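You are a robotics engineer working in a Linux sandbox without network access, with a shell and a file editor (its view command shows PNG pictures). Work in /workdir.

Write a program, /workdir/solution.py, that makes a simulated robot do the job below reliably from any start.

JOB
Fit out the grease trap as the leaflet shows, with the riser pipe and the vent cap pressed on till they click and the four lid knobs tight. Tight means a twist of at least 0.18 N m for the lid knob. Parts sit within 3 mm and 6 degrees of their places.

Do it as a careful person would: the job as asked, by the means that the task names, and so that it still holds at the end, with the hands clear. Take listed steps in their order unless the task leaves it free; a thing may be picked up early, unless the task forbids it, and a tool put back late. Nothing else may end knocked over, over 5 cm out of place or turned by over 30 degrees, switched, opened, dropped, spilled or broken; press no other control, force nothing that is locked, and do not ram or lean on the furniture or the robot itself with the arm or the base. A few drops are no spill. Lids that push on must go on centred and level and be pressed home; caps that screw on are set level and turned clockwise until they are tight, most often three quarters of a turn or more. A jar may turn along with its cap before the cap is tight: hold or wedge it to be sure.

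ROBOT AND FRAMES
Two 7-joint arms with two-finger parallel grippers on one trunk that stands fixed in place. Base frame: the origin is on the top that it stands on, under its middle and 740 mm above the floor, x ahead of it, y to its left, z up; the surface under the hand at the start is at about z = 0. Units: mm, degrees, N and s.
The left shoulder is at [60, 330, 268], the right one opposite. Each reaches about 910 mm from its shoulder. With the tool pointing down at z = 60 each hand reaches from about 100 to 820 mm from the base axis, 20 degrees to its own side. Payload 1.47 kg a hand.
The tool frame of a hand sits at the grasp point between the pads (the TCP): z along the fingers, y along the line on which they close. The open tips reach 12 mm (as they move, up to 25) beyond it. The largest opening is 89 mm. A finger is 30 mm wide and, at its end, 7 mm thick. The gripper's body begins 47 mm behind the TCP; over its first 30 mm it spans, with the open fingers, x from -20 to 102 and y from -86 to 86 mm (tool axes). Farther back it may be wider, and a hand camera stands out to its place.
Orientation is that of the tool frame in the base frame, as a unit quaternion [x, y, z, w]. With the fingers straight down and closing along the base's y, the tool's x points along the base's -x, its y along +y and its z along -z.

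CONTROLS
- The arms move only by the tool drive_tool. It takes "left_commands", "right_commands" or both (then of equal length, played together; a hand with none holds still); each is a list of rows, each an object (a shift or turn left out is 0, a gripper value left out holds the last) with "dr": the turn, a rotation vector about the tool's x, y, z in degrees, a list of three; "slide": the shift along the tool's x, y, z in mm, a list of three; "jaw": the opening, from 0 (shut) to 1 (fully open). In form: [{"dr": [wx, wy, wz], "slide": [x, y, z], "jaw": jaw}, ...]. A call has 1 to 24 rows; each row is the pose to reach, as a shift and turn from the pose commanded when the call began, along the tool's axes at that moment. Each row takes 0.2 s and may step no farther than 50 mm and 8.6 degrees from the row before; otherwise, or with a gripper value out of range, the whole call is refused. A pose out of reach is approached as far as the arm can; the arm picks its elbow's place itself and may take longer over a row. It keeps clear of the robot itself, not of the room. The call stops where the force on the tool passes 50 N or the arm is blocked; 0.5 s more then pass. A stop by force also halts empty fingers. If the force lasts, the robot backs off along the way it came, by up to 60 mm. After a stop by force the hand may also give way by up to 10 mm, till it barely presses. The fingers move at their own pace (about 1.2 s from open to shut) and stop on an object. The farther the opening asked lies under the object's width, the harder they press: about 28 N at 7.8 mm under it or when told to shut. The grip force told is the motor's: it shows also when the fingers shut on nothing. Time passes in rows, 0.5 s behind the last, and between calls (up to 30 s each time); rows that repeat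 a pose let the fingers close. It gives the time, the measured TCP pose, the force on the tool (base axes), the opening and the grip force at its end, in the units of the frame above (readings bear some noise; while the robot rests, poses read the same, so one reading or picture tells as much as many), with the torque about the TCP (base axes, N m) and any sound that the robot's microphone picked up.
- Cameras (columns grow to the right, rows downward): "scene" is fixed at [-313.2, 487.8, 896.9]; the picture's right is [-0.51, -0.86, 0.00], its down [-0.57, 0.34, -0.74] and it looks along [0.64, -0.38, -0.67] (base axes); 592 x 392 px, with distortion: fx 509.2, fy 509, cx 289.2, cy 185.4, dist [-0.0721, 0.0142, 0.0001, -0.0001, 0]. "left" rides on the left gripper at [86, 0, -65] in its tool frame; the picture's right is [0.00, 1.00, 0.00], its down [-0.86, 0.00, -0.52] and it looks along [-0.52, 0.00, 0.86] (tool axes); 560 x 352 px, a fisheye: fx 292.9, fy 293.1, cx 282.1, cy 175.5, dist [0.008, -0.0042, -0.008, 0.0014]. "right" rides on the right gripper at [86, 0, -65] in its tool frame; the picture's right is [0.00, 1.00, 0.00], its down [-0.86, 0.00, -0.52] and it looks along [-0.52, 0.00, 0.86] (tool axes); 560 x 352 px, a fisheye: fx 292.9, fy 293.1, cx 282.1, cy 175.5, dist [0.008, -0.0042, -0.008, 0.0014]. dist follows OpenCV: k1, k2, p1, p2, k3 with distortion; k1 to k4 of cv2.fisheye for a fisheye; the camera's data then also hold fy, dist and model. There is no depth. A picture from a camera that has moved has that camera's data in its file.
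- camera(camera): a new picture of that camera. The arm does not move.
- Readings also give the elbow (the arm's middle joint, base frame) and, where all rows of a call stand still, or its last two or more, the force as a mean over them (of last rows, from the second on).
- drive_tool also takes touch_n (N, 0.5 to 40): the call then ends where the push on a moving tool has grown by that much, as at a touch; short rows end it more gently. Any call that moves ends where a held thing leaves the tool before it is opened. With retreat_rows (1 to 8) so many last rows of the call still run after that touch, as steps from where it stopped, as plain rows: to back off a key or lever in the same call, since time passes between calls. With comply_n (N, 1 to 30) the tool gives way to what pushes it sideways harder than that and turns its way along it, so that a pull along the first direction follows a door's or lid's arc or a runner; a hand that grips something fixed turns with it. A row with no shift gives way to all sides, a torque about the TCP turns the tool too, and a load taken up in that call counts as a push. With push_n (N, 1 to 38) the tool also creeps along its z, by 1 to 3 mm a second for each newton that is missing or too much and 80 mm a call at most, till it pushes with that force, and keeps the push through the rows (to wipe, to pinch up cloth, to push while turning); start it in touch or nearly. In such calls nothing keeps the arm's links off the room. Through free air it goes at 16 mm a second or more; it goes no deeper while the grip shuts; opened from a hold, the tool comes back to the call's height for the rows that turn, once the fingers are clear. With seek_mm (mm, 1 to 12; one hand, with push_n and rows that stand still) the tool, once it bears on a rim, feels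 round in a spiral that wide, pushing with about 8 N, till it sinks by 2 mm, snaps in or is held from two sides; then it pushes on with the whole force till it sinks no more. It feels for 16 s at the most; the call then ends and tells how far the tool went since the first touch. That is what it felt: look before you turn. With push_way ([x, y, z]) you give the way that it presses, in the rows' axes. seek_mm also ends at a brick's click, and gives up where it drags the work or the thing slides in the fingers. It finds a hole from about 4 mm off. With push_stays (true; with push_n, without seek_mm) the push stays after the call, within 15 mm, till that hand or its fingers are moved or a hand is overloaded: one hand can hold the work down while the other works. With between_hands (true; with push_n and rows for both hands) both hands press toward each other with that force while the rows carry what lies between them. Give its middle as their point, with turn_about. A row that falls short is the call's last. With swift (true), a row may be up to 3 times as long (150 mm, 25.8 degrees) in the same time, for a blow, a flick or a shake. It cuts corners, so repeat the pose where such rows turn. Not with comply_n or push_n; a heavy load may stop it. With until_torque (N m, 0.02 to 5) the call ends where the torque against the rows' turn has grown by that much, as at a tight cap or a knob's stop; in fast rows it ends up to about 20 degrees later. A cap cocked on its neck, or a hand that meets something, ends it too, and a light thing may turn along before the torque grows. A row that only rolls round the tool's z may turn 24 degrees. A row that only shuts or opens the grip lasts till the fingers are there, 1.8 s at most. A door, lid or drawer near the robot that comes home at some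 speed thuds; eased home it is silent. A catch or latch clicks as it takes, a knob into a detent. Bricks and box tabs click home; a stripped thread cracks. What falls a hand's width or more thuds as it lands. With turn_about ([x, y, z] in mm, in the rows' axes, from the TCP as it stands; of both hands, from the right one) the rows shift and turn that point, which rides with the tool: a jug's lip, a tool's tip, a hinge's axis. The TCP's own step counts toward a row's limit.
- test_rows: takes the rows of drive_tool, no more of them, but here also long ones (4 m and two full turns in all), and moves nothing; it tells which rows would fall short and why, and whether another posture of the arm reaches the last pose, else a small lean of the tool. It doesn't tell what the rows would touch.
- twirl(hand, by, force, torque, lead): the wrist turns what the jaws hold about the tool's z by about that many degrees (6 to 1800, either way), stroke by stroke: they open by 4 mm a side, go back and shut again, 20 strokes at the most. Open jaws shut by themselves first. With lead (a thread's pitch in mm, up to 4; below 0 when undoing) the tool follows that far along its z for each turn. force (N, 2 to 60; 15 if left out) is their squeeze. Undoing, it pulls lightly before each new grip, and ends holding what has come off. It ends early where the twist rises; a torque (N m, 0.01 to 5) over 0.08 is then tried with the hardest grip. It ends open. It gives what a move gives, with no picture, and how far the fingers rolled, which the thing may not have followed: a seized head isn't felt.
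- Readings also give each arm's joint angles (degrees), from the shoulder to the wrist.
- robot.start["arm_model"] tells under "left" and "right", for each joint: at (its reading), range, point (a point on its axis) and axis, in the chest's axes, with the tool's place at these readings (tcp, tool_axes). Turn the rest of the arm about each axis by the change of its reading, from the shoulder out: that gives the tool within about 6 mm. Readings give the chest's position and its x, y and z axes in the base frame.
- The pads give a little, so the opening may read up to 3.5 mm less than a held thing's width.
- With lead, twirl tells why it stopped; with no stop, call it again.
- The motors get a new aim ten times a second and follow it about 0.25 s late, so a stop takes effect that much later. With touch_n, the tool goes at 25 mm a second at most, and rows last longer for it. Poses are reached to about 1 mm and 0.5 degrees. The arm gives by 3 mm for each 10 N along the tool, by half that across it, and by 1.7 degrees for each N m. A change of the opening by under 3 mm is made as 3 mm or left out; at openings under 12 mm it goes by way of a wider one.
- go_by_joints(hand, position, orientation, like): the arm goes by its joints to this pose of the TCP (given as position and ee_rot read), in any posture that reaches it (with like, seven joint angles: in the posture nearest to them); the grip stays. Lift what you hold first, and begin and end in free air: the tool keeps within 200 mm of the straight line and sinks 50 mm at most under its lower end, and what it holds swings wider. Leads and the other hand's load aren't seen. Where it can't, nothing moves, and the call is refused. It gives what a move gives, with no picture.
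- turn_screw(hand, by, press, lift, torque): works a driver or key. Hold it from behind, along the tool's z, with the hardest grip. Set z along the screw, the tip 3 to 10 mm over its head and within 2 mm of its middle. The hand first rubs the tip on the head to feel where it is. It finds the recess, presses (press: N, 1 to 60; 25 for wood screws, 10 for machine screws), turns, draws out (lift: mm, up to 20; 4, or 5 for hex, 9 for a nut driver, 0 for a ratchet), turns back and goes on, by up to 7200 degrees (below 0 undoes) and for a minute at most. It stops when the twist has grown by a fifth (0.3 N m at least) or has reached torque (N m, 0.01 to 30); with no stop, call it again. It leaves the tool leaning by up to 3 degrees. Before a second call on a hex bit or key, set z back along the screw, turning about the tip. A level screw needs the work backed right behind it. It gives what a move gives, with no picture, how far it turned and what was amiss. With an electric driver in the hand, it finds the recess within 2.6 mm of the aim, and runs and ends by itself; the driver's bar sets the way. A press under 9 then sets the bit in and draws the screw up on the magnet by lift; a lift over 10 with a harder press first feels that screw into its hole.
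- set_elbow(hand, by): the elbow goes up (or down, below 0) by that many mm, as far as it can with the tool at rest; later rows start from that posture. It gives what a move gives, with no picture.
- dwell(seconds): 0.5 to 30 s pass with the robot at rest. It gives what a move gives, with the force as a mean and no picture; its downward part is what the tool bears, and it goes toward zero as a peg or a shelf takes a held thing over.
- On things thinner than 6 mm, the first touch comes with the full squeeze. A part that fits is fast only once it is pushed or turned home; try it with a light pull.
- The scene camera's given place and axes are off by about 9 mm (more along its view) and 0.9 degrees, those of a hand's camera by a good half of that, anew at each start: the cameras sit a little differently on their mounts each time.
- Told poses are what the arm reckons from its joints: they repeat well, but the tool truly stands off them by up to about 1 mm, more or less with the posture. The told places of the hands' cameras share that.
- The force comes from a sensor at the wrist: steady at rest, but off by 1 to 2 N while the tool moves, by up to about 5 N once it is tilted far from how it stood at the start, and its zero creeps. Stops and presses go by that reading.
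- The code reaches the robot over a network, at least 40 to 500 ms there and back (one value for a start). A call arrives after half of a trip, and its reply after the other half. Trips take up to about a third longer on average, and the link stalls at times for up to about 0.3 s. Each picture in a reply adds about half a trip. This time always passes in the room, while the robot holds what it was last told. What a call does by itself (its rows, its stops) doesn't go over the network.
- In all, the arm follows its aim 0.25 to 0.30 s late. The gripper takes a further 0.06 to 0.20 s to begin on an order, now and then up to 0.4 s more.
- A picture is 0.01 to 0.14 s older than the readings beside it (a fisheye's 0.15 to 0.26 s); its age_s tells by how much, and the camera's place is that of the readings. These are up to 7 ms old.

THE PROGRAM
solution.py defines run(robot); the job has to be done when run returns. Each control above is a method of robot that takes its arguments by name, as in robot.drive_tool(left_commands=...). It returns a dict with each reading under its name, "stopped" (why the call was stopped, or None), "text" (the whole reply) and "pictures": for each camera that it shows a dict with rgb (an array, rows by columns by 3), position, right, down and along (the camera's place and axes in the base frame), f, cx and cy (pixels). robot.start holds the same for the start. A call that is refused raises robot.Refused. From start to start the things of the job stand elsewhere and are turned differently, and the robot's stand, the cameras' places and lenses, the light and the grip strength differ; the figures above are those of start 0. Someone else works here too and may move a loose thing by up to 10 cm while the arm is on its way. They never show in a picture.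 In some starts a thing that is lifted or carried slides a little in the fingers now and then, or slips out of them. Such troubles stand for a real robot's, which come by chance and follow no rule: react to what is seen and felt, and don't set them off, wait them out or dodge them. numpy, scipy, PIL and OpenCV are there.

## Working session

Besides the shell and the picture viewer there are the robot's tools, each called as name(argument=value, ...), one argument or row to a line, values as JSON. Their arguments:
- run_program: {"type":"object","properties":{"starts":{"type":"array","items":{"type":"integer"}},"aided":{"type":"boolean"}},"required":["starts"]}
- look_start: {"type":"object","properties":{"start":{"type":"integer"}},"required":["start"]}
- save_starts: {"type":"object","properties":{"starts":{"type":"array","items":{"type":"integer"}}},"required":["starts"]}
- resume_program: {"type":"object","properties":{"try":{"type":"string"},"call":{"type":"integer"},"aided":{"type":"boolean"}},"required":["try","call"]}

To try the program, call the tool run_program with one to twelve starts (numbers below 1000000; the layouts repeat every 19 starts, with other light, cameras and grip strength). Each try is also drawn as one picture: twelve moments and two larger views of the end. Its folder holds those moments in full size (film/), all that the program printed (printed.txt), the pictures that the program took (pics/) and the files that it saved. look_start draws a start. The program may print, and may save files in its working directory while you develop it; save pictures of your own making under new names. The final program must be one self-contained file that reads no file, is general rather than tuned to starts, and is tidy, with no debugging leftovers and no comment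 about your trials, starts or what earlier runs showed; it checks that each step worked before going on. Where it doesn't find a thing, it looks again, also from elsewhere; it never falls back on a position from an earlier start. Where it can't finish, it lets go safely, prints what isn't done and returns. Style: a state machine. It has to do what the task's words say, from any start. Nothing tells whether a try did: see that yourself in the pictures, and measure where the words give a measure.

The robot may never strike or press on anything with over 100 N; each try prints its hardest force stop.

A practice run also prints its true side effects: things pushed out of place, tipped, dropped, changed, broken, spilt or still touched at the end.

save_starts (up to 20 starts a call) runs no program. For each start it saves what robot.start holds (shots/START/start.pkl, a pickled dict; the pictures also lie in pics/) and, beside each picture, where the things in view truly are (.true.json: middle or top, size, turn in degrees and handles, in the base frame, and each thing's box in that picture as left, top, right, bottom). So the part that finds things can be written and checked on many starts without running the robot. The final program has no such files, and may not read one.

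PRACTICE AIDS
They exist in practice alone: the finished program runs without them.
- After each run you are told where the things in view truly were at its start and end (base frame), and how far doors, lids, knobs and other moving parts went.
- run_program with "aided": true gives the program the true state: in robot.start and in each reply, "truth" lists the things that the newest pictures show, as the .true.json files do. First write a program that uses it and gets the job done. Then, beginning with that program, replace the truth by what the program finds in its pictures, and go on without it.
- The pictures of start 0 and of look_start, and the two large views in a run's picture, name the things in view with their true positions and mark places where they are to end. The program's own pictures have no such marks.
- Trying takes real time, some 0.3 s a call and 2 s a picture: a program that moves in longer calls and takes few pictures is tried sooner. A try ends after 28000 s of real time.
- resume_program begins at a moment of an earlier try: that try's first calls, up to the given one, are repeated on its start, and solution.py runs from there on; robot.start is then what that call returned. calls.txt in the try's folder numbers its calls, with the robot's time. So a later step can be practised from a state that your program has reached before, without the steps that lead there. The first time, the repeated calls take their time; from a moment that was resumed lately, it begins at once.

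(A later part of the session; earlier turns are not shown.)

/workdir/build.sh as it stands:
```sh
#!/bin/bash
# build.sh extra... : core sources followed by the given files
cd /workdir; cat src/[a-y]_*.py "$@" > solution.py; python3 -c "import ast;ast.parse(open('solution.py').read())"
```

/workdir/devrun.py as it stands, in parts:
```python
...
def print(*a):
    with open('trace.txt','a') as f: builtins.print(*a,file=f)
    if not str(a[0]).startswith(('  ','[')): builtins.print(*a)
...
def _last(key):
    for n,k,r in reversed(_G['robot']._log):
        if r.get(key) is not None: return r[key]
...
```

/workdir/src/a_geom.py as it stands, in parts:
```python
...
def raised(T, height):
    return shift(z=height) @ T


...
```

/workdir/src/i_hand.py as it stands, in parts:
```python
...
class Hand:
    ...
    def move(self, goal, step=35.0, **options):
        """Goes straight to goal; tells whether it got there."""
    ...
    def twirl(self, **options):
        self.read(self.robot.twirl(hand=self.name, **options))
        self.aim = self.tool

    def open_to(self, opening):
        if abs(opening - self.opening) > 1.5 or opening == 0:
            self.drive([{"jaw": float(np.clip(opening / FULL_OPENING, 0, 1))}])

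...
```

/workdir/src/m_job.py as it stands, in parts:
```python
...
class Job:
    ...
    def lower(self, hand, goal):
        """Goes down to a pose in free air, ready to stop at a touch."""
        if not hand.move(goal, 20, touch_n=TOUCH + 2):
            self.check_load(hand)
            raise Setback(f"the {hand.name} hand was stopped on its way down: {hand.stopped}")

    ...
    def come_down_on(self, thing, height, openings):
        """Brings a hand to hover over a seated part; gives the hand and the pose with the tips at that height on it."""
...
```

```bash
cd /workdir && cat src/l_eyes.py src/f_parts.py devrun.py devlog.py h1.py
```

```text
# ---------------------------------------------------------------------------
# Looking
# ---------------------------------------------------------------------------

# Poses of the left hand (x, y, z, yaw, pitch) that show its half of the table; the right one mirrors them.
SURVEYS = (
    [(300, 120, 380, 90, 0), (450, 0, 380, 180, 0), (470, 340, 380, 180, 0), (420, 680, 380, 200, 0),
     (280, 560, 380, 90, -15), (300, 480, 380, 270, -5), (330, 100, 380, 270, -15), (300, 200, 360, 35, -20)],
    [(260, -30, 320, 180, 0), (400, 60, 340, 300, -15), (520, 260, 340, 240, -15), (520, 520, 320, 150, -15),
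     (330, 720, 320, 160, -10), (160, 680, 320, 260, 0), (360, 330, 320, 140, 0), (260, 140, 320, 140, 0)],
)
LEAST_SUPPORT = 0.3
ROUND_PARTS = ("riser", "knob", "cap")


def colour_match(thing, T, views, others):
    """How much of what the views would show of the thing at T has its colour."""
    points, shares = apply(T, thing.model.skin + 0.15 * (thing.model.middle - thing.model.skin)), []
    for view in views:
        seen = points[view.sees(points, others)]
        if len(seen):
            shares.append(sample(view.share(SIGNS[thing.name][0].colour), view.project(seen)[None])[0])
    return float(np.concatenate(shares).mean()) if shares else 0.0


def distance(thing, a, b):
    """How far the thing's farthest point lies apart in two poses, its symmetry aside."""
    if thing.name in ROUND_PARTS:
        ends = [(0, 0, 0), 2 * thing.model.middle]
        return float(np.linalg.norm(apply(a, ends) - apply(b, ends), axis=1).max())
    count = PARTS[thing.name].symmetry if thing.name in PARTS else 1
    return float(min(np.linalg.norm(apply(a @ turn(z=360 * k / count), thing.model.skin) - apply(b, thing.model.skin), axis=1).max()
                     for k in range(count)))


class Eyes:
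    def __init__(self, mover):
        self.mover, self.planner, self.hands = mover, mover.planner, mover.hands
        self.scene = self.planner.scene
        self.surveys = 0

    @property
    def free_hands(self):
        return [hand for hand in self.hands if not hand.load]

    def survey(self):
        """Pictures of the whole table, from other places than the last time."""
        views = []
        for hand in sorted(self.free_hands, key=lambda hand: hand.parked):
            for x, y, z, yaw, pitch in SURVEYS[self.surveys % len(SURVEYS)]:
                tool = tool_pose((x, y * hand.arm.side, z), yaw * hand.arm.side, pitch)
                try:
                    for posture in hand.arm.postures(tool)[:1]:
                        self.mover.go(hand, tool, posture)
                        hand.open_to(FULL_OPENING)
                        views.append(hand.look())
                except Setback as why:
                    print(f"A view was left out: {why}")
        self.surveys += 1
        return views

    def settle(self, thing, guesses, views):
        """The best fit that one of the guesses leads to, and its support; it rests as guessed unless the views object."""
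        others = self.scene.solids([thing])
        views = best_views(thing.model, guesses[0], views, others, 6)
        if not views:
            return guesses[0], 0.0
        fits = match(thing.model, guesses, views, others, PLANAR)
        if thing.name in PARTS:
            loose = match(thing.model, [T for T, _ in fits[:2]], views, others, FREE)[0]
            if loose[1] > fits[0][1] + 0.1:
                return loose
        return fits[0]

    def candidates(self, thing, views, masks, region, count):
        """Poses that the thing may have in the views, as (worth, support, pose), the likeliest first."""
        found = []
        for sign in SIGNS[thing.name]:
            for score, place in spot(sign, views, masks, BOARD_TOP / 2 * (thing.name in PARTS), region, count):
                ground = self.scene.ground(place[:3, 3]) * (thing.name in PARTS)
                place = raised(place, ground - place[2, 3])
                T, support = self.settle(thing, [place @ attitude for attitude in sign.attitudes], views)
                found.append((score * support, support, T))
        return sorted(found, key=lambda candidate: -candidate[0])

    def take_stock(self):
        """Surveys the table, calibrates the cameras and notes where everything seems to be."""
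        views = self.survey()
        for hand in self.hands:
            own = [view for view in views if view.camera is hand.camera]
            if len(own) < 4:
                raise Setback(f"the {hand.name} camera has too few views")
            calibrate(hand.camera, own)
        self.scene.map_table(views)
        masks = [view.clear_pixels(STAND) for view in views]
        for name, count in STOCK.items():
            things = self.scene.named(name)
            found = self.candidates(things[0], views, masks, self.scene.table, 2 * count)
            for thing, (worth, support, T) in zip(things, found):
                trace('stock', thing, (round(worth, 2), round(support, 2)), T=T)
                if worth > 0.1:
                    self.note(thing, T, best_views(thing.model, T, views, self.scene.solids(), 6))
                    masks = [mask * view.clear_pixels(thing.solids) for mask, view in zip(masks, views)]
        self.scene.racks = [box(10, 54, (0, 25)).moved(thing.pose) for thing in self.scene.things
                            if thing.name in SLOT_X and thing.pose is not None]

    def look_at(self, thing, count=2, farther=0.0):
        views = []
        for _ in range(4):
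            hand, vantages = self.planner.vantages(thing, self.free_hands, count - len(views), farther)
            try:
                for tool, posture in vantages:
                    self.mover.go(hand, tool, posture)
                    views.append(hand.look())
                break
            except Setback as why:
                print(f"A view was left out: {why}")
        return views

    def inspect(self, thing):
        """Looks closely where the thing is thought to be, and around; tells whether it was found."""
        farther = 0.0
        for _ in range(3):
            views = self.look_at(thing, 2 + bool(farther), farther)
            T = self.find_in(thing, views, 150 + farther) if views else None
            if T is None:
                if farther:
                    return False
                farther = 110.0
                continue
            before = thing.centre
            self.note(thing, T, views)
            if np.linalg.norm(thing.centre - before) < 35 and not farther:
                break
            farther = 0.0
        return True

    def find_in(self, thing, views, radius):
        """The thing's pose in the views, within radius of where it is thought to be, or None."""
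        others = self.scene.solids([thing])
        masks = [view.clear_pixels(others) for view in views]
        near = np.linalg.norm(plane_grid(0, CELL)[..., :2] - thing.centre[:2], axis=-1) < radius
        found = self.candidates(thing, views, masks, self.scene.table & near, 2)
        T, support = self.settle(thing, [thing.pose], views)
        found.append((0.6 * support * colour_match(thing, T, views, others), support, T))
        trace('inspect', thing, [(round(w, 2), round(s, 2)) for w, s, _ in found], T=max(found, key=lambda candidate: candidate[0])[2])
        found = [(support, T) for worth, support, T in found if worth > 0.15 and support > LEAST_SUPPORT]
        return max(found, key=lambda fit: fit[0])[1] if found else None

    def search(self, thing):
        """Looks over the whole table for the thing, and closely at each likely place."""
        for _ in SURVEYS:
            views = self.survey()
            masks = [view.clear_pixels(self.scene.solids([thing])) for view in views]
            for worth, _, T in self.candidates(thing, views, masks, self.scene.table, 4)[:4]:
                if worth > 0.06:
                    self.note(thing, T, views)
                    if self.inspect(thing):
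                        return True
        return False

    def note(self, thing, T, views):
        """Takes a fitted pose into the scene; the views also tell which way round the thing lies."""
        if thing.name == "riser" or thing.model.marks:
            others = self.scene.solids([thing])
            if thing.name == "riser":
                axis, reversal, evidence = 2, END_FOR_END, socket_evidence(T, views, others)
            else:
                axis, reversal, evidence = 0, HALF_TURN, mark_evidence(thing.model, T, views, others)
            agreement = 0.0 if thing.pose is None else T[:3, axis] @ thing.pose[:3, axis]
            certainty = min(thing.certainty, 4) * np.sign(agreement) * (abs(agreement) > 0.8) + evidence
            T, thing.certainty = T @ reversal if certainty < 0 else T, abs(certainty)
            trace('way', thing, (round(evidence, 1), round(thing.certainty, 1)), T=T)
        self.scene.put(thing, T)

    def refit(self, thing, views, freedom):
        """The thing's pose refined in the views, or None where they don't show it there."""
        others = self.scene.solids([thing])
        T, support = fit_pose(thing.model, thing.pose, views, freedom, (8, 5, 3, 2, 2), others)
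        colour = colour_match(thing, T, views, others)
        trace('refit', thing, (round(support, 2), round(colour, 2), round(distance(thing, T, thing.pose), 1)), T=T)
        return T if support > LEAST_SUPPORT and colour > 0.4 else None

    def refit_tank(self, views):
        T = self.refit(self.scene.tank, views, PLANAR)
        if T is None:
            raise TankMoved("the tank is no longer where it was")
        self.scene.put(self.scene.tank, T)

    def refit_load(self, hand, view):
        """Measures how the load sits in the fingers, where it may have slid down or swung."""
        bare = View(view.camera, view.rgb, view.tool, view.opening)
        spin = 0 if hand.load.name in ROUND_PARTS else 1
        pads = view.tool @ shift(z=12)

        def best(guesses, freedom):
            return max((fit_pose(hand.load.model, T, [bare], freedom, (7, 4, 2.5, 2), axes=view.tool[:3, :3]) for T in guesses),
                       key=lambda fit: fit[1])

        slid = best([raised(view.tool @ hand.load_pose, -drop) for drop in (0, 4, 8, 12, 16)], (1.5, 1, 5, 0, 0, spin))
        swung = best([pads @ turn(y=angle) @ inv(pads) @ slid[0] for angle in (0, -4, 4, -9, 9, -16, 16)], (5, 1, 5, spin, 5, spin))
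        T, support = swung if swung[1] > slid[1] + 0.09 else slid
        trace('load', hand.load, [(round(s, 2), (np.r_[(inv(view.tool) @ P @ pose(hand.load.model.middle))[:3, 3] - (hand.load_pose @ pose(hand.load.model.middle))[:3, 3], rotvec(inv(view.tool) @ P @ inv(hand.load_pose))]).round(1).tolist()) for P, s in (slid, swung)], T=T)
        if support > LEAST_SUPPORT:
            hand.load_pose = inv(view.tool) @ T


# ---------------------------------------------------------------------------
# The parts of the grease trap
# ---------------------------------------------------------------------------

FLOOR, RIM = 11.3, 118.0                    # heights in the tank, whose x runs from inlet to outlet
STUDS = [(100, 85), (-100, -85), (100, -85), (-100, 85)]
STUD_TOP = 134.0
STUB_X, STUB_TOP = 90.0, 68.5
SLOT_X = {"inlet baffle": -45.0, "outlet baffle": 50.0}
BASKET_X = -86.0
LID_THICKNESS = 3.0
VENT_X, VENT_TOP = 90.0, 17.5


def frame_of(outer, inner, z):
    """Four boxes that make a rectangular frame."""
    return ([box(outer[0], (s * inner[1], s * outer[1]), z) for s in (-1, 1)]
            + [box((s * inner[0], s * outer[0]), outer[1], z) for s in (-1, 1)])


def tank_model():
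    studs = [cylinder(2.7, (RIM, STUD_TOP), x, y) for x, y in STUDS]
    solids = (frame_of((135, 96), (122, 72), (RIM - 3, RIM)) + frame_of((125, 75), (122, 72), (0, RIM)) + studs
              + [box(124, 74, (0, FLOOR)), cylinder(14, (50, STUB_TOP), STUB_X), cylinder(18, (FLOOR, 54), STUB_X),
                 rod((-155, 0, 85), (-124, 0, 85), 20), rod((124, 0, 36), (155, 0, 36), 20)])
    edges = [rectangle(135, 95.8, RIM), rectangle(121.9, 71.9, RIM), ring(11.7, STUB_TOP, STUB_X)]
    bands = [(apply(shift(x, 0, z) @ turn(y=90), ring(21, 0)[:, :3]), colour)
             for x, z, colour in ((-146, 85, "red"), (146, 36, "blue"))]
    return Model("tank", solids, np.vstack(edges), studs, bands)


def lid_model():
    bar = box(44, 5.5, (29.5, 39))
    solids = [box(135, 96, (0, LID_THICKNESS)), bar, cylinder(11, (0, VENT_TOP - 1), VENT_X)]
    solids += [cylinder(4, (0, 30), x) for x in (-38, 38)]
    edges = [rectangle(134.7, 95.8, LID_THICKNESS), wireframe(bar), ring(8.1, VENT_TOP, VENT_X, count=24)]
    edges += [ring(3.5, LID_THICKNESS, x, y, 12) for x, y in STUDS]
    return Model("lid", solids, np.vstack(edges), marks=[(ring(3.5, VENT_TOP, VENT_X, count=12)[:, :3], "dark")])


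def closed_tank_model():
    tank, lid = tank_model(), lid_model()
    on_rim = shift(z=RIM)
    edges = placed(on_rim, lid.edges[:-12 * len(STUDS)])
    tips = [ring(2.7, STUD_TOP, x, y, 10) for x, y in STUDS]
    return Model("closed tank", tank.solids + moved(lid.solids, on_rim), np.vstack([edges, *tips]), tank.barrels, tank.marks)


def baffle_model(name, height):
    grip, plate = box(5.7, 27.2, (height - 16, height)), box(1.5, 70.7, (0, height - 16))
    corners = [line((-0.8, y, z), (0.8, y, z), 0.2) for y in (-70.7, 70.7) for z in (0, height - 16)]
    ends = [line((-4, y, z), (4, y, z), 1) for y in (-27.2, 27.2) for z in (height - 16, height)]
    return Model(name, [grip, plate], np.vstack([wireframe(grip, 2.5), wireframe(plate, 5), *corners, *ends]))


def basket_model():
    bar = box(5.8, 62.7, (93, 101))
    solids = frame_of((33, 63), (30, 60), (0, 70)) + [box(33, 63, (0, 3)), bar]
    solids += [box(5.8, (s * 60, s * 63), (70, 95)) for s in (-1, 1)]
    edges = [wireframe(box(33, 63, (0, 70)), 4), rectangle(29.8, 59.8, 70), rectangle(5.7, 62.5, 101, 3)]
    return Model("basket", solids, np.vstack(edges))


def riser_model():
    barrels = [cylinder(18.7, (16, 52)), cylinder(19.7, (0, 16))]
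    edges = [ring(18.7, 52), ring(15, 52), ring(19.7, 0), ring(15.5, 0)]
    return Model("riser", barrels, np.vstack(edges), barrels)


def knob_model():
    barrels = [cylinder(14.3, (8.5, 20)), cylinder(7.2, (0, 8.5))]
    edges = [ring(14.3, 20), ring(14.3, 8.5), ring(7.2, 0, count=16), ring(5.3, 20, count=24)]
    return Model("knob", barrels, np.vstack(edges), barrels)


def cap_model():
    barrel = cylinder(14.9, (0, 16))
    return Model("cap", [barrel, cylinder(7, (16, 18.5))], np.vstack([ring(14.9, 16), ring(14.9, 0), ring(11.5, 0)]), [barrel])


def leaflet_model():
    """The leaflet's stand; its origin is the middle of the front foot, and it leans back along x."""
    lean = turn(y=28)
    solids = [box((0, 3), 210, (0, 300)).moved(lean), box((20, 193), 210, (0, 35)), box((70, 193), 210, (0, 130)),
              box((110, 170), 210, (0, 205))]
    edges = [line((0, -210, 0.5), (0, 210, 0.5), 6)] + [line((0, y, 0), (0, y, 300), 6) for y in (-210, 210)]
    return Model("leaflet", solids, placed(lean, np.vstack(edges)))


MODELS = {model.name: model for model in (
    tank_model(), closed_tank_model(), lid_model(), baffle_model("inlet baffle", 102),
    baffle_model("outlet baffle", 98), basket_model(), riser_model(), knob_model(), cap_model(), leaflet_model())}


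ROUND = 24
SLIGHT = (0, -15, 15, -30, 30)
STEEP = (-45, -60, -75, -90, 45, 60, 75, 90)
ACROSS = (-75, -90, -105, -120, 75, 90, 105, 120)


@dataclass(eq=False)
class Grip:
    """A way to hold a part: the tool's pose in the part's frame."""
    tool: np.ndarray
    width: float
    lean: float
    cost: float


def grips(height, bite, width, leans, yaws=(0,), corner=0.0, aside=(0,), cost=0.0):
    """Grips about the point at that height on the part's axis, with the finger tips bite mm beyond it.

    A leaning hand holds up to corner mm nearer to its fingers' lower edge, to keep that off the ground."""
    found = []
    for lean, yaw, x in itertools.product(leans, yaws, aside):
        offset = shift(x=x - corner * np.sin(np.radians(lean)), z=bite - tip_depth(width))
        found.append(Grip(tool_pose((0, 0, height), yaw, lean) @ offset, width, lean, cost + abs(lean) / 10 + abs(x) / 4))
    return found


def bar_grips(height, width, yaws):
    """Grips on a handle: a deep one holds best, a shallow one needs less room."""
    return grips(height, 20, width, SLIGHT[:1], yaws) + grips(height, 8, width, SLIGHT, yaws, cost=1.5)


def end_grips(length, bite, aside):
    """Grips by both ends of a round part that lies."""
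    return [Grip(shift(z=length / 2) @ turn(y=90) @ turn(z=yaw) @ shift(x=x, z=bite - tip_depth(length)), length, 90, 10 + abs(x) / 5)
            for yaw, x in itertools.product((90, -90), (0, -aside, aside))]


@dataclass
class Part:
    """How a part is held and where it goes."""
    seats: list                     # its poses in the tank's frame
    entry: float                    # how high above its seat it first meets the trap
    slack: float                    # how high above its seat it may come to rest before it is fastened
    symmetry: int                   # how many turns about its z count as the same
    grips: list


PARTS = {
    "riser": Part([shift(STUB_X, 0, 54)], STUB_TOP - 54, 12.5, ROUND,
                  grips(40, 20, 37, SLIGHT[:1]) + grips(40, 10, 37, SLIGHT, cost=1.5) + grips(35, 7, 37, STEEP) + end_grips(52, 8, 10) + grips(10, 8, 39, (180,))
                  + grips(42, 5, 37, ACROSS, cost=2) + grips(14, 5, 39, ACROSS, cost=2)),
    "inlet baffle": Part([shift(SLOT_X["inlet baffle"], 0, FLOOR)], RIM - FLOOR, 2.5, 2, bar_grips(94, 12, (90,))),
    "outlet baffle": Part([shift(SLOT_X["outlet baffle"], 0, FLOOR)], RIM - FLOOR, 2.5, 2, bar_grips(90, 12, (90,))),
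    "basket": Part([shift(BASKET_X, 0, FLOOR)], RIM - FLOOR, 2.5, 2, bar_grips(97, 12, (90,))),
    "lid": Part([shift(z=RIM)], STUD_TOP - RIM, 2.5, 1, bar_grips(34, 11, (0, 180))),
    "knob": Part([shift(x, y, RIM + LID_THICKNESS) for x, y in STUDS], STUD_TOP - RIM - LID_THICKNESS, 7.0, ROUND,
                 grips(14, 9, 27, SLIGHT[:1]) + grips(14, 5, 27, SLIGHT[1:] + STEEP, corner=5)
                 + grips(14, 4, 27, SLIGHT[:3], aside=(-7, 7))
                 + grips(14, 3, 27, (30, 38, -52, -60, 60) + ACROSS, cost=2) + grips(14, 3, 27, (180,)) + end_grips(20, 5, 8)),
    "cap": Part([shift(VENT_X, 0, RIM + 4)], VENT_TOP - 4, 7.0, ROUND,
                grips(10, 6, 30, SLIGHT[:1]) + grips(10, 4, 30, SLIGHT[1:] + STEEP, corner=5) + grips(9, 3, 30, ACROSS + (180,), cost=2)
                + end_grips(18.5, 5, 8)),
}


import os, time, traceback, builtins
def print(*a):
    with open('trace.txt','a') as f: builtins.print(*a,file=f)
    if not str(a[0]).startswith(('  ','[')): builtins.print(*a)
_G = {}
NM = {'grease trap tank':'tank','inlet baffle':'inlet baffle','outlet baffle':'outlet baffle','strainer basket':'basket','trap lid':'lid','riser pipe':'riser','lid knob':'knob','vent cap':'cap','leaflet':'leaflet'}
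def _last(key):
    for n,k,r in reversed(_G['robot']._log):
        if r.get(key) is not None: return r[key]
def trace(tag, who, info='', T=None):
    rb=_G.get('robot')
    if rb is None: return
    calls=_G.get('base',0)+sum(1 for n,k,r in rb._log if n not in('start','note'))
    if tag=='state':
        print('[%d t%.0f cpu%.0f] %s %s'%(calls,_last('time_s'),time.process_time(),who.state.name,who.thing.name if who.thing else ''))
        if _G.get('save',True):
            hs=[who]+who.hands
            for h in hs: h.robot=None
            _G.setdefault('cps',{})[calls]=_pickle.dumps(_plain(who))
            for h in hs: h.robot=rb
        if who.state.name==_G.get('stop'): who.state=State.FINISH
        return
    if tag=='plan':
        p=who; print('   plan',p.hand.name,'lean',p.grip.lean,'w',p.grip.width,'cost %.1f (%.1f %.1f)'%(p.cost,p.pick.cost,p.place.cost),'op',p.pick.opening,p.place.opening,'seat' if p.seat is not None else 'spot',p.goal[:3,3].round(),'tilt %d'%tilt(p.goal)); return
    extra=''
    if T is not None:
        name=who.name.replace('closed ',''); C=apply(T,MODELS[name].middle); extra='at %s t%.1f'%(C.round(1),tilt(T))
        tr=[t for t in (_last('truth') or []) if NM.get(t['name'])==name]
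        if tr:
            t=min(tr,key=lambda t:np.linalg.norm(C-t['centre'])); extra+=' err %s true t%s'%((C-t['centre']).round(1),t['tilt'])
            if name not in ROUND_PARTS: extra+=' dyaw %.1f'%wrap(bearing(T)-t['yaw'],180 if name not in('tank','lid') else 360)
    print('   %d'%calls,tag,who.name,str(info).replace('np.float64',''),extra)
def _plain(job):
    sc=job.scene; idx=lambda t: None if t not in sc.things else sc.things.index(t)
    tr=job.transfer
    return dict(things=[dict(vars(t),model=t.name) for t in sc.things],scene={k:v for k,v in vars(sc).items() if k in('table','bare')},
        solids={k:[(s.frame,s.half,s.round) for s in getattr(sc,k)] for k in('boards','racks','clutter')},
        hands=[dict({k:v for k,v in vars(h).items() if k not in('robot','arm','camera','load')},load=idx(h.load),mount=h.camera.mount,gains=h.camera.gains) for h in job.hands],
        job={k:v for k,v in vars(job).items() if isinstance(v,(int,float,str,bool))},state=job.state.name,thing=idx(job.thing),surveys=job.eyes.surveys,
        transfer=tr and dict(hand=job.hands.index(tr.hand),grip=vars(tr.grip),pick=vars(tr.pick),place=vars(tr.place),seat=tr.seat))
def _restore(job,d):
    sc=job.scene; th=lambda i: None if i is None else sc.things[i]
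    sc.things=sc.things[:len(d['things'])]
    for t,v in zip(sc.things,d['things']): vars(t).update(v,model=MODELS[v['model']])
    vars(sc).update(d['scene']); vars(sc).update({k:[Solid(*s) for s in v] for k,v in d['solids'].items()})
    for h,v in zip(job.hands,d['hands']):
        v=dict(v); h.camera.mount,h.camera.gains=v.pop('mount'),v.pop('gains'); vars(h).update(v,load=th(v['load']))
    vars(job).update(d['job']); job.state=State[d['state']]; job.thing=th(d['thing']); job.eyes.surveys=d['surveys']; t=d['transfer']
    job.transfer=t and Transfer(job.hands[t['hand']],Grip(**t['grip']),Reach(**t['pick']),Reach(**t['place']),t['seat'])
def run(robot):
    np.set_printoptions(suppress=True,precision=2,linewidth=170)
    rb=_G['robot']=Logged(robot); cfg=eval(open('/workdir/cfg.txt').read()); _G.update(cfg)
    try:
        if cfg.get('resume'):
            d,call=cfg['resume']; _G['base']=call; first=_pickle.load(open(f'/workdir/runs/{d}/first.pkl','rb')); rb.start=first
            open('base.txt','w').write(str(call))
            _G['cps']={k:v for k,v in _pickle.load(open(f'/workdir/runs/{d}/cps.pkl','rb')).items() if k<=call}
        _pickle.dump(rb.start,open('first.pkl','wb'))
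        job=Job(rb)
        if cfg.get('resume'): _restore(job,_pickle.loads(_G['cps'][call]))
        if cfg.get('hook'): exec(open('/workdir/'+cfg['hook']).read(),dict(globals(),job=job,rb=rb))
        else: job.run()
    except Exception: traceback.print_exc(); print(traceback.format_exc())
    finally:
        rb.save(); _pickle.dump(_G.get('cps',{}),open('cps.pkl','wb'))
import pickle as _pickle
class Logged:
    def __init__(s,robot):
        s._r=robot; s.start=robot.start; s.Refused=robot.Refused; s._log=[('start',{},robot.start)]
    def __getattr__(s,name):
        f=getattr(s._r,name)
        def call(**kw):
            try: r=f(**kw)
            except s._r.Refused as e:
                s._log.append((name,kw,{'refused':str(e)})); raise
            s._log.append((name,kw,r)); return r
        return call
    def note(s,tag,**kw): s._log.append(('note',dict(tag=tag,**kw),{}))
    def save(s):
        out=[]
        for n,k,r in s._log:
            r=dict(r)
            if r.get('pictures'):
                r['pictures']={c:dict(p,rgb=cv2.imencode('.png',p['rgb'])[1]) for c,p in r['pictures'].items()}
            out.append((n,k,r))
        _pickle.dump(out,open('log.pkl','wb'))
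thing=job.thing
hand, tool = job.come_down_on(thing, 7, (44, 27))
job.lower(hand, raised(tool, 3.5))
yaw=lambda:[t['yaw'] for t in _last('truth') if 'knob' in t['name'] and t['centre'][2]>100]
for _ in range(4):
    hand.twirl(by=1800, force=20, torque=0.2, lead=1.0); print('  twirl',hand.stopped,yaw())
    if hand.stopped: break
hand.open_to(0); b=hand.tool
hand.rest(); print('  shut',hand.moment,hand.force,hand.opening,yaw())
for k in range(26):
    hand.drive([{'dr':[0,0,1]},{'dr':[0,0,2]}]+[{'dr':[0,0,3]}]*6); m=hand.moment; hand.rest()
    print('  step',k,rotvec(inv(b)@hand.tool).round(1),m,hand.moment,hand.force,hand.opening,yaw(),rb._log[-1][2].get('heard'),rb._log[-2][2].get('heard'))
    if abs(hand.moment[2])>0.6 : break
hand.open_to(44)
```

```bash
cd /workdir && ls runs | tail -8 && cat runs/020*/trace.txt | tail -45 && cat rl.py | head -40
```

```text
016_start4
017_start4
018_start4
019_start19
019_start23
019_start28
019_start32
020_start19
   288 refit closed tank (0.69, 1.0, 0.8) at [335.7 -60.7  67. ] t0.0 err [ 0.7 -0.7  0. ] true t0 dyaw -0.2
   288 refit knob (0.65, 0.84, 5.1) at [ 419.7 -159.8  135.9] t0.0 err [-0.3  0.2  0.9] true t0
   288 refit knob (0.65, 0.84, 1.7) at [ 419.6 -159.9  136.1] t0.0 err [-0.4  0.1  1.1] true t0
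  twirl  [13.0]
  twirl the twist at the wrist rose to the torque asked for [179.0]
  shut [-0.09  0.18 -0.14] [ 0.8 -0.7  0.3] 25.9 [179.0]
  step 0 [-0.1 -0.   2.7] [0.18 0.15 0.18] [-0.23  0.1  -0.16] [ 0.8 -0.5 -0.4] 25.9 [177.0] None None
  step 1 [-0.2 -0.   5.6] [-0.29 -0.27 -0.01] [0.31 0.25 0.15] [-0.1 -0.5 -0.3] 25.9 [174.0] None None
  step 2 [-0.3  0.1  8.7] [-0.04  0.03  0.21] [0.34 0.27 0.11] [ 0.2 -0.7  0.2] 25.6 [172.0] None None
  step 3 [-0.2  0.  11.8] [ 0.13  0.08 -0.12] [ 0.18  0.17 -0.08] [ 0.9 -0.6  0. ] 25.6 [169.0] None None
  step 4 [-0.1 -0.3 14.5] [0.34 0.12 0.22] [0.16 0.13 0.02] [ 0.6 -0.6  0.1] 25.9 [166.0] None None
  step 5 [-0.1 -0.2 17.3] [-0.07 -0.16  0.13] [-0.06 -0.13 -0.08] [ 0.4 -0.3 -0.2] 25.9 [164.0] None None
  step 6 [-0.  -0.2 20.5] [0.29 0.15 0.21] [ 0.08 -0.04 -0.03] [ 0.  -0.6 -0.3] 25.9 [161.0] None None
  step 7 [-0.  -0.  23.5] [-0.13  0.15  0.39] [0.29 0.19 0.31] [ 0.3 -0.3  0.2] 25.9 [158.0] None None
  step 8 [-0.2  0.1 26.2] [0.23 0.26 0.34] [0.32 0.16 0.33] [ 0.5 -0.5 -0.2] 25.9 [156.0] None None
  step 9 [-0.1  0.1 29.1] [-0.1  -0.13  0.11] [-0.27  0.25  0.25] [-0.6 -0.5  1.2] 25.9 [153.0] None None
  step 10 [-0.2  0.2 32.4] [ 0.13 -0.01  0.19] [-0.15  0.32  0.35] [0.7 0.1 0.8] 25.9 [151.0] None None
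  step 11 [-0.1 -0.  35.2] [0.21 0.12 0.37] [0.09 0.16 0.4 ] [ 0.  -0.3  0.4] 26.3 [148.0] None None
  step 12 [-0.1  0.1 38.2] [-0.09  0.1   0.36] [0.14 0.11 0.28] [ 1.2 -0.1  0.1] 26.3 [147.0] None None
  step 13 [-0.1  0.1 41.3] [0.1  0.06 0.24] [0.03 0.01 0.11] [ 0.5  0.  -0.2] 26.6 [147.0] None None
  step 14 [-0.2  0.2 44.5] [0.1  0.01 0.15] [ 0.06 -0.05  0.09] [ 0.2 -0.7 -0.4] 27.4 [146.0] None None
  step 15 [-0.1  0.  47.3] [0.01 0.15 0.24] [ 0.03 -0.02  0.06] [0.5 0.5 0.1] 27.7 [145.0] None None
  step 16 [-0.   0.  50.4] [-0.05  0.11  0.35] [0.03 0.12 0.3 ] [ 0.7  0.4 -0.3] 27.7 [145.0] None None
  step 17 [-0.  -0.1 53.4] [ 0.05 -0.07  0.2 ] [0.14 0.02 0.25] [-2.5  1.  -0.1] 27.7 [144.0] None None
  step 18 [-0.  -0.1 56.5] [-0.2   0.23  0.19] [0.12 0.09 0.25] [ 1.8 -1.1  0. ] 28.1 [144.0] None None
  step 19 [ 0.  -0.  59.4] [-0.07  0.04  0.14] [-0.12  0.03  0.04] [-0.1  1.4 -0.2] 28.1 [144.0] None None
  step 20 [ 0.1  0.1 62.3] [ 0.04 -0.01  0.03] [0.19 0.03 0.04] [ 1.1 -1.1 -0.2] 28.1 [144.0] None None
  step 21 [ 0.1  0.2 65.5] [0.07 0.13 0.2 ] [0.04 0.01 0.02] [ 0.7  0.3 -0.2] 27.7 [144.0] None None
  step 22 [ 0.1  0.2 68.7] [ 0.24 -0.03  0.02] [0.02 0.13 0.06] [ 1.3  1.6 -0.1] 27.7 [144.0] None None
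  step 23 [ 0.3  0.3 71.7] [0.03 0.14 0.13] [-0.04  0.17  0.08] [ 0.4  0.2 -0.2] 27.4 [144.0] None None
  step 24 [ 0.2  0.1 74.9] [ 0.09  0.01 -0.12] [-0.12  0.11 -0.15] [-1.4  2.4 -0.7] 26.6 [144.0] None None
  step 25 [ 0.4 -0.1 77.8] [ 0.16  0.12 -0.1 ] [ 0.11  0.15 -0.13] [-0.7  3.   0. ] 26.3 [144.0] None None
import pickle,cv2,numpy as np
def readlog(d):
    L=pickle.load(open(d+'/log.pkl','rb'))
    for n,k,r in L:
        for c,p in (r.get('pictures') or {}).items(): p['rgb']=cv2.imdecode(p['rgb'],1)
    return L
```

```bash
cd /workdir && cat src/a_geom.py src/b_shapes.py src/c_arm.py
```

```text
import itertools
from dataclasses import dataclass, field, replace
from enum import Enum, auto
from functools import cached_property, lru_cache

import cv2
import numpy as np
from scipy import ndimage
from scipy.optimize import least_squares
from scipy.spatial.transform import Rotation

HANDS = ("left", "right")
UP = np.array([0.0, 0.0, 1.0])


# ---------------------------------------------------------------------------
# Poses (4 x 4 matrices; mm and degrees)
# ---------------------------------------------------------------------------

def pose(position=(0, 0, 0), rotation=None):
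    T = np.eye(4)
    T[:3, 3] = position
    if rotation is not None:
        T[:3, :3] = rotation
    return T


def shift(x=0.0, y=0.0, z=0.0):
    return pose((x, y, z))


def turn(x=0.0, y=0.0, z=0.0):
    return pose(rotation=Rotation.from_rotvec((x, y, z), degrees=True).as_matrix())


def twist(six):
    return shift(*six[:3]) @ turn(*six[3:6])


def inv(T):
    return pose(-T[:3, :3].T @ T[:3, 3], T[:3, :3].T)


def apply(T, points):
    return np.asarray(points, float) @ T[:3, :3].T + T[:3, 3]


def rotvec(T):
    return Rotation.from_matrix(T[:3, :3]).as_rotvec(degrees=True)


def unit(v):
    v = np.asarray(v, float)
    return v / np.maximum(np.linalg.norm(v, axis=-1, keepdims=True), 1e-9)


def angle_between(a, b):
    return float(np.degrees(np.arccos(np.clip(unit(a) @ unit(b), -1, 1))))


def ramp(value, low, high):
    return np.clip((value - low) / (high - low), 0, 1)


def heading(v):
    return float(np.degrees(np.arctan2(v[1], v[0])))


def wrap(angle, period=360.0):
    return (angle + period / 2) % period - period / 2


def flat(x, y, z=0.0, yaw=0.0):
    return shift(x, y, z) @ turn(z=yaw)


def tool_pose(position, yaw, pitch=0.0):
    """Fingers down, the camera looking toward yaw; pitch swings the fingers that way too."""
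    return pose(position) @ turn(z=yaw) @ turn(y=180 - pitch)


def raised(T, height):
    return shift(z=height) @ T


def tilt(T):
    return angle_between(T[:3, 2], UP)


def bearing(T):
    return wrap(heading(T[:3, 1]) - 90)


# ---------------------------------------------------------------------------
# Solids, for hiding and for keeping clear
# ---------------------------------------------------------------------------

@dataclass
class Solid:
    """A box, or a cylinder about its z."""
    frame: np.ndarray
    half: np.ndarray
    round: bool = False

    def moved(self, T):
        return Solid(T @ self.frame, self.half, self.round)

    def distance(self, points):
        p = np.abs((points - self.frame[:3, 3]) @ self.frame[:3, :3])
        if self.round:
            d = np.stack([np.hypot(p[..., 0], p[..., 1]) - self.half[0], p[..., 2] - self.half[2]], axis=-1)
        else:
            d = p - self.half
        return np.linalg.norm(np.maximum(d, 0), axis=-1) + np.minimum(d.max(axis=-1), 0)

    def hides(self, points, eye, grow=0.0):
        """Which of the points this solid, made larger by grow, hides from eye."""
        origin = (eye - self.frame[:3, 3]) @ self.frame[:3, :3]
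        way = (points - eye) @ self.frame[:3, :3] + 1e-9
        half = np.maximum(self.half + grow, 0.2)
        a, b = (-half - origin) / way, (half - origin) / way
        enter, leave = np.minimum(a, b).max(axis=-1), np.maximum(a, b).min(axis=-1)
        if self.round:
            square = way[..., 0] ** 2 + way[..., 1] ** 2
            middle = -(way[..., :2] @ origin[:2]) / square
            reach = np.sqrt(np.maximum(middle ** 2 - (origin[:2] @ origin[:2] - half[0] ** 2) / square, 0))
            enter, leave = np.maximum(enter, middle - reach), np.minimum(leave, middle + reach)
        return np.maximum(enter, 0) < np.minimum(leave, 1)

    def skin(self, step):
        """Points on the surface, about step apart."""
        ticks = [np.linspace(-h, h, int(np.ceil(2 * h / step)) + 1) for h in self.half]
        p = np.stack(np.meshgrid(*ticks, indexing="ij"), axis=-1).reshape(-1, 3)
        p = p[np.any(np.abs(p) > self.half - 1e-6, axis=1)]
        if self.round:
            p[:, :2] = unit(p[:, :2]) * np.abs(p[:, :2]).max(axis=1, keepdims=True)
        return apply(self.frame, p)


def box(x, y, z):
    """A box from its ranges; a single number n stands for -n to n."""
    low, high = np.array([(-r, r) if np.isscalar(r) else sorted(r) for r in (x, y, z)], float).T
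    return Solid(pose((low + high) / 2), (high - low) / 2)


def cylinder(radius, z, x=0.0, y=0.0):
    return Solid(shift(x, y, (z[0] + z[1]) / 2), np.array([radius, radius, (z[1] - z[0]) / 2]), True)


def rod(a, b, radius):
    a, b = np.array(a, float), np.array(b, float)
    axis = Rotation.align_vectors([b - a], [UP])[0].as_matrix()
    return Solid(pose((a + b) / 2, axis), np.array([radius, radius, np.linalg.norm(b - a) / 2]), True)


def moved(solids, T):
    return [solid.moved(T) for solid in solids]


def skin(solids, step):
    return np.concatenate([solid.skin(step) for solid in solids])


def clearance(points, solids, limit=40.0):
    """The least distance from the points to the solids and the table, up to limit."""
    points = points.reshape(-1, 3)
    low, high = points.min(axis=0), points.max(axis=0)
    least = limit
    for solid in solids:
        centre, extent = solid.frame[:3, 3], np.abs(solid.frame[:3, :3]) @ solid.half + least
        if np.all((centre + extent > low) & (centre - extent < high)):
            near = points[np.all(np.abs(points - centre) < extent, axis=1)]
            if len(near):
                least = min(least, solid.distance(near).min())
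    return least


# ---------------------------------------------------------------------------
# Edges, as rows of a point and the edge's direction there
# ---------------------------------------------------------------------------

def line(a, b, step=4.0):
    a, b = np.array(a, float), np.array(b, float)
    count = max(2, int(np.linalg.norm(b - a) / step))
    share = (np.arange(count)[:, None] + 0.5) / count
    return np.hstack([a + share * (b - a), np.tile(unit(b - a), (count, 1))])


def rectangle(x, y, z, step=4.0):
    corners = [(-x, -y, z), (x, -y, z), (x, y, z), (-x, y, z)]
    return np.vstack([line(corners[i - 1], corners[i], step) for i in range(4)])


def ring(radius, z, x=0.0, y=0.0, count=32):
    a = np.linspace(0, 2 * np.pi, count, endpoint=False)
    return np.column_stack([x + radius * np.cos(a), y + radius * np.sin(a), z + 0 * a, -np.sin(a), np.cos(a), 0 * a])


def wireframe(solid, step=3.0):
    edges = []
    for axis in range(3):
        for signs in itertools.product((-1, 1), repeat=2):
            ends = [np.insert(signs, axis, end) * solid.half for end in (-1, 1)]
            edges.append(line(*apply(solid.frame, ends), step))
    return np.vstack(edges)


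def flanks(solid, eye, step=2.0):
    """The two straight outlines of a cylinder as seen from eye."""
    local = apply(inv(solid.frame), eye)
    radius, length = solid.half[0], solid.half[2]
    spread = np.arccos(min(1.0, radius / max(np.hypot(*local[:2]), 1e-6)))
    edges = []
    for a in np.arctan2(local[1], local[0]) + np.array([-spread, spread]):
        ends = [(radius * np.cos(a), radius * np.sin(a), z) for z in (-length, length)]
        edges.append(line(*apply(solid.frame, ends), step))
    return np.vstack(edges)


# ---------------------------------------------------------------------------
# The gripper, in its tool frame
# ---------------------------------------------------------------------------

FULL_OPENING = 88.9
NOMINAL_MOUNT = shift(86, 0, -65) @ turn(y=-31.2) @ turn(z=90)


def tip_depth(opening):
    """How far the finger tips reach beyond the TCP; they swing on 55 mm links."""
    return float(np.sqrt(55 ** 2 - (opening / 2 - 8.5) ** 2) - 29.8)


def fingers(opening):
    inner, tip = opening / 2, tip_depth(opening)
    knuckle = np.interp(opening, (0, 40, 89), (54, 71, 87))
    solids = []
    for s in (-1, 1):
        solids += [box(16, (s * inner, s * (inner + 7.5)), (tip - 14, tip)),
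                   box(16, (s * inner, s * (inner + 14)), (tip - 42, tip - 14)),
                   box(14, (s * inner, s * (inner + 25)), (tip - 75, tip - 42)),
                   box(11, (s * inner, s * (inner + 37)), (tip - 75, tip - 51)),
                   box(9, (s * inner, s * knuckle), (tip - 100, tip - 59))]
    return solids


PALM = [box(24, 54, (-160, -46)), box(31, 42, (-100, -52)), box(38, 42, (-160, -100)), box((-62, -31), 19, (-122, -82)),
        rod((37, 0, -125), (86, 0, -92), 7), cylinder(53, (-250, -160)), box(15, 16, (-28, 2)).moved(NOMINAL_MOUNT)]


# ---------------------------------------------------------------------------
# Arm kinematics
# ---------------------------------------------------------------------------

# Out to the side, with the shoulder's housing turned away from the work.
REST = np.array([-150.0, 15, 60, 75, 10, 95, 0])


class Arm:
    """Forward and inverse kinematics of one arm, for many postures at once."""

    JOINT_MARGIN = np.array([5, 5, 5, 7, 3, 5, 8])

    def __init__(self, start, hand):
        model = start["arm_model"][hand]
        chest = pose(start["chest position"], np.array(start["chest axes"]).T)
        self.side = 1 if hand == "left" else -1
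        self.reference = np.array(model["at"])
        self.low, self.high = np.array(model["range"]).T
        self.points = apply(chest, model["point"])
        self.axes = unit(np.array(model["axis"]) @ chest[:3, :3].T)
        self.tool = chest @ pose(model["tcp"], Rotation.from_matrix(np.array(model["tool_axes"]).T).as_matrix())
        self.shoulder = self.points[0]
        self.cross = np.array([np.cross(np.eye(3), axis) for axis in self.axes])
        self.rest_pose = self.forward(REST)[0][0]

    def forward(self, q):
        """Tool poses, joint points and joint axes for the postures in the rows of q."""
        q = np.atleast_2d(q)
        angle = np.radians(q - self.reference)[..., None, None]
        steps = np.eye(3) + np.sin(angle) * self.cross + (1 - np.cos(angle)) * (self.cross @ self.cross)
        R, t = np.tile(np.eye(3), (len(q), 1, 1)), np.zeros((len(q), 3))
        points, axes = np.empty((len(q), 7, 3)), np.empty((len(q), 7, 3))
        for j in range(7):
            points[:, j], axes[:, j] = R @ self.points[j] + t, R @ self.axes[j]
            R = R @ steps[:, j]
            t = points[:, j] - R @ self.points[j]
        T = np.tile(np.eye(4), (len(q), 1, 1))
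        T[:, :3, :3], T[:, :3, 3] = R, t
        return T @ self.tool, points, axes

    def solve(self, goal, seeds, rounds=40):
        """The postures for goal that the seeds lead to; the upper arm's roll stays as seeded."""
        q = np.array(np.atleast_2d(seeds), float)
        for _ in range(rounds):
            T, points, axes = self.forward(q)
            spin = Rotation.from_matrix(goal[:3, :3] @ T[:, :3, :3].transpose(0, 2, 1)).as_rotvec()
            error = np.hstack([goal[:3, 3] - T[:, :3, 3], 300 * spin])
            if np.abs(error).max() < 0.2:
                break
            J = np.concatenate([np.cross(axes, T[:, None, :3, 3] - points), 300 * axes], axis=2)
            J[:, 2] = 0
            step = np.degrees(J @ np.linalg.solve(J.transpose(0, 2, 1) @ J + 100 * np.eye(6), error[..., None]))[..., 0]
            q += step / np.maximum(1, np.abs(step).max(axis=1, keepdims=True) / 30)
        return q, np.abs(error).max(axis=1) < 1

    def allowed(self, q):
        """Within the joints' ranges, and with the wrist not flipped over."""
        inside = (q > self.low + self.JOINT_MARGIN) & (q < self.high - self.JOINT_MARGIN)
        return np.all(inside, axis=-1) & (np.abs(q[..., 4]) < 118) & (q[..., 5] > -45)

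    def postures(self, goal):
        """Elbow-up postures that reach goal, the most relaxed first."""
        wrist = goal[:3, 3] - 246 * goal[:3, 2] - self.shoulder
        base = -self.side * heading(wrist)
        seeds = [[base - roll, -10, roll, 120, twist5, twist6, 0]
                 for roll in (0, -30, 30, -60, 60) for twist5, twist6 in ((0, 65), (80, 40), (-80, 40), (0, -20))]
        q, reached = self.solve(goal, seeds)
        q = wrap(q[reached])
        q = q[self.allowed(q)]
        found = []
        for candidate in sorted(q, key=self.strain):
            if all(np.abs(candidate - other).max() > 5 for other in found):
                found.append(candidate)
        return found

    def legs(self, start, goal):
        """Splits a move by the joints until the tool stays near a straight line on each part."""
        path = self.forward(np.linspace(start, goal, 9))[0][:, :3, 3]
        bulge = np.linalg.norm(path - np.linspace(path[0], path[-1], 9), axis=1).max()
        if bulge < 130 and path[:, 2].min() > min(path[0, 2], path[-1, 2]) - 30:
            return [goal]
        middle = (start + goal) / 2
        return self.legs(start, middle) + self.legs(middle, goal)

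    def waypoints(self, start, goal):
        """Postures with the hand held high, between and beside two others."""
        found = []
        for share, swing, (shoulder, elbow) in itertools.product(
                (0, 0.25, 0.5, 0.75, 1), (0, -25, 25), ((-25, 115), (-10, 95), (-35, 130), (5, 70), (-20, 90))):
            q = start + share * (goal - start)
            found.append([q[0] + swing + q[2], shoulder, 0, elbow, 0, 180 - shoulder - elbow, q[6]])
            if abs(q[4]) > 30:
                found.append([q[0] + swing, shoulder, q[2], elbow, *q[4:]])
        found = np.array(found)
        return found[self.allowed(found)]

    @staticmethod
    def strain(q):
        """How far a posture is from an easy one: turned back, stretched, folded, or with the wrist near a stop."""
        return (max(0, q[0] - 85) / 4 + abs(q[2]) / 35 + max(0, 55 - q[3]) / 10 + max(0, q[3] - 158) / 4 + abs(q[4]) / 90
                + max(0, 20 - abs(q[5])) / 8 + max(0, abs(q[6]) - 140) / 20)
```

```bash
cd /workdir && cat > h1.py <<'EOF'
thing=job.thing
hand, tool = job.come_down_on(thing, 7, (44, 27))
job.lower(hand, raised(tool, 3.5))
yaw=lambda:[(t['yaw'],t['centre']) for t in _last('truth') if ('knob' in t['name'] and t['centre'][2]>100) or 'tank' in t['name']]
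for _ in range(4):
    hand.twirl(by=1800, force=20, torque=0.07, lead=1.0); print('  twirl',hand.stopped,yaw())
    if hand.stopped: break
print(rb._log[-1][2]['text'][:1500])
for tq in (0.1,0.15,0.2,0.25,0.3,0.35,0.4,0.45,0.5,0.6,0.7):
    hand.twirl(by=120, force=20, torque=tq, lead=1.0); r=rb._log[-1][2]; print('  twirl',tq,hand.stopped,yaw(),r.get('heard'),r['time_s'],{k:v for k,v in r.items() if 'roll' in k or 'turn' in k})
    if r.get('heard'): break
print(rb._log[-1][2]['text'][:1500])
hand.open_to(44)
hand.move(raised(hand.aim, 30), 10)
EOF
./build.sh devlog.py devrun.py
```

```text
(no output)
```

resume_program(
  try="019_start19",
  call=283,
  aided=true,
)

```text
start 19: the program ran to its end; ended at 781 s after 22 calls; force stops 0; side effects: none; picture: runs/021_start19/film.png
truly, at the start (base frame, mm): grease trap tank middle [335.0, -60.0, 67.0], turned -90.0 degrees; inlet baffle middle [396.0, 345.0, 59.0], turned -78.0 degrees; outlet baffle middle [407.0, 296.0, 57.0], turned -78.0 degrees; strainer basket middle [430.0, 209.0, 59.0], turned -78.0 degrees; trap lid middle [319.0, -395.0, 38.0], turned -131.0 degrees; riser pipe middle [317.0, 165.0, 34.0], turned -78.0 degrees; lid knob middle [512.0, 418.0, 10.0], turned 38.0 degrees; lid knob middle [236.0, 443.0, 10.0], turned -21.0 degrees; lid knob middle [199.0, 313.0, 18.0], turned -61.0 degrees; lid knob middle [467.0, 81.0, 10.0], turned 60.0 degrees; vent cap middle [305.0, 222.0, 18.0], turned 53.0 degrees; leaflet middle [603.0, -60.0, 133.0], turned -90.0 degrees; trap parts board middle [355.0, 250.0, 17.0], turned -78.0 degrees
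truly, at the end (base frame, mm): grease trap tank middle [335.0, -60.0, 67.0], turned -90.0 degrees; trap lid middle [335.0, -61.0, 138.0], turned -90.0 degrees; lid knob middle [512.0, 418.0, 10.0], turned 38.0 degrees; lid knob middle [236.0, 443.0, 10.0], turned -21.0 degrees; lid knob middle [420.0, -160.0, 131.0], turned 143.0 degrees; lid knob middle [467.0, 81.0, 10.0], turned 60.0 degrees; vent cap middle [305.0, 222.0, 18.0], turned 53.0 degrees; leaflet middle [603.0, -60.0, 133.0], turned -90.0 degrees; trap lid board middle [358.0, -370.0, 9.0], turned -83.0 degrees
time_s: 638.0
left_position: [58.9, 836.3, 437.6]
left_ee_rot: [0.692, 0.694, 0.158, 0.124]
left_ft_force: [0.3, 0.3, 0.6]
left_mean force: [0.25, 0.41, 0.78]
left_moment: [-0.04, 0.07, 0.0]
left_opening: 23.0
left_grasp_force: 0.1
left_joint angles: [-146.1, 13.3, 54.1, 75.2, 12.4, 95.1, -1.3]
left_elbow: [2.9, 420.0, 546.0]
right_position: [420.2, -159.8, 152.8]
right_ee_rot: [0.808, -0.589, -0.007, -0.008]
right_ft_force: [0.9, -0.2, -0.3]
right_mean force: [0.8, -0.33, -0.13]
right_moment: [0.04, 0.15, 0.02]
right_opening: 42.5
right_grasp_force: 0.1
right_joint angles: [8.3, -8.3, 16.3, 139.0, 4.6, 48.6, 93.6]
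right_elbow: [65.0, -314.0, 565.0]
chest position: [-0.0, 0.0, 267.9]
chest axes: [[1.0, 0.0, 0.0], [0.0, 1.0, 0.0], [0.0, 0.0, 1.0]]
fingers rolled: 516.0
strokes: 5
stopped: the twist at the wrist rose to the torque asked for
time_s: 778.2
left_position: [58.9, 836.3, 437.6]
left_ee_rot: [0.692, 0.694, 0.158, 0.124]
left_ft_force: [0.1, 0.8, 0.7]
left_mean force: [-0.06, 0.76, 0.85]
left_moment: [-0.11, 0.05, -0.02]
left_opening: 23.0
left_grasp_force: 0.0
left_joint angles: [-146.1, 13.3, 54.1, 75.2, 12.4, 95.1, -1.4]
left_elbow: [2.9, 420.0, 546.0]
right_position: [419.8, -158.4, 150.3]
right_ee_rot: [-0.627, 0.779, 0.01, 0.009]
right_ft_force: [0.4, -0.1, 0.0]
right_mean force: [1.12, -0.17, -0.36]
right_moment: [0.02, 0.08, 0.02]
right_opening: 38.9
right_grasp_force: 0.0
right_joint angles: [5.4, -8.3, 19.2, 139.4, 5.5, 48.0, 123.1]
right_elbow: [65.0, -312.0, 564.8]
chest position: [-0.0, 0.0, 267.9]
chest axes: [[1.0, 0.0, 0.0], [0.0, 1.0, 0.0], [0.0, 0.0, 1.0]]
fingers rolled: 120.0
strokes: 2
```

```bash
cd /workdir && grep twirl runs/021_start19/trace.txt
```

```text
  twirl  [(-90.0, [335.0, -60.0, 67.0]), (12.0, [420.0, -160.0, 133.0])]
  twirl the twist at the wrist rose to the torque asked for [(-90.0, [335.0, -60.0, 67.0]), (-175.0, [420.0, -160.0, 131.0])]
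  twirl 0.1 the twist at the wrist rose to the torque asked for [(-90.0, [335.0, -60.0, 67.0]), (172.0, [420.0, -160.0, 131.0])] None 650.5 {'fingers rolled': 1.0}
  twirl 0.15 the twist at the wrist rose to the torque asked for [(-90.0, [335.0, -60.0, 67.0]), (169.0, [420.0, -160.0, 131.0])] None 662.7 {'fingers rolled': 1.0}
  twirl 0.2 the twist at the wrist rose to the torque asked for [(-90.0, [335.0, -60.0, 67.0]), (167.0, [420.0, -160.0, 131.0])] None 675.0 {'fingers rolled': 0.0}
  twirl 0.25 the twist at the wrist rose to the torque asked for [(-90.0, [335.0, -60.0, 67.0]), (165.0, [420.0, -160.0, 131.0])] None 687.3 {'fingers rolled': 1.0}
  twirl 0.3 the twist at the wrist rose to the torque asked for [(-90.0, [335.0, -60.0, 67.0]), (164.0, [420.0, -160.0, 131.0])] None 699.6 {'fingers rolled': 0.0}
  twirl 0.35 the twist at the wrist rose to the torque asked for [(-90.0, [335.0, -60.0, 67.0]), (162.0, [420.0, -160.0, 131.0])] None 711.9 {'fingers rolled': 0.0}
  twirl 0.4 the twist at the wrist rose to the torque asked for [(-90.0, [335.0, -60.0, 67.0]), (158.0, [420.0, -160.0, 131.0])] None 724.3 {'fingers rolled': 1.0}
  twirl 0.45 the twist at the wrist rose to the torque asked for [(-90.0, [335.0, -60.0, 67.0]), (155.0, [420.0, -160.0, 131.0])] None 736.7 {'fingers rolled': 0.0}
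  twirl 0.5 the twist at the wrist rose to the torque asked for [(-90.0, [335.0, -60.0, 67.0]), (150.0, [420.0, -160.0, 131.0])] None 749.2 {'fingers rolled': 1.0}
  twirl 0.6 the twist at the wrist rose to the torque asked for [(-90.0, [335.0, -60.0, 67.0]), (147.0, [420.0, -160.0, 131.0])] None 762.0 {'fingers rolled': 1.0}
  twirl 0.7  [(-90.0, [335.0, -60.0, 67.0]), (143.0, [420.0, -160.0, 131.0])] None 778.2 {'fingers rolled': 120.0}
```

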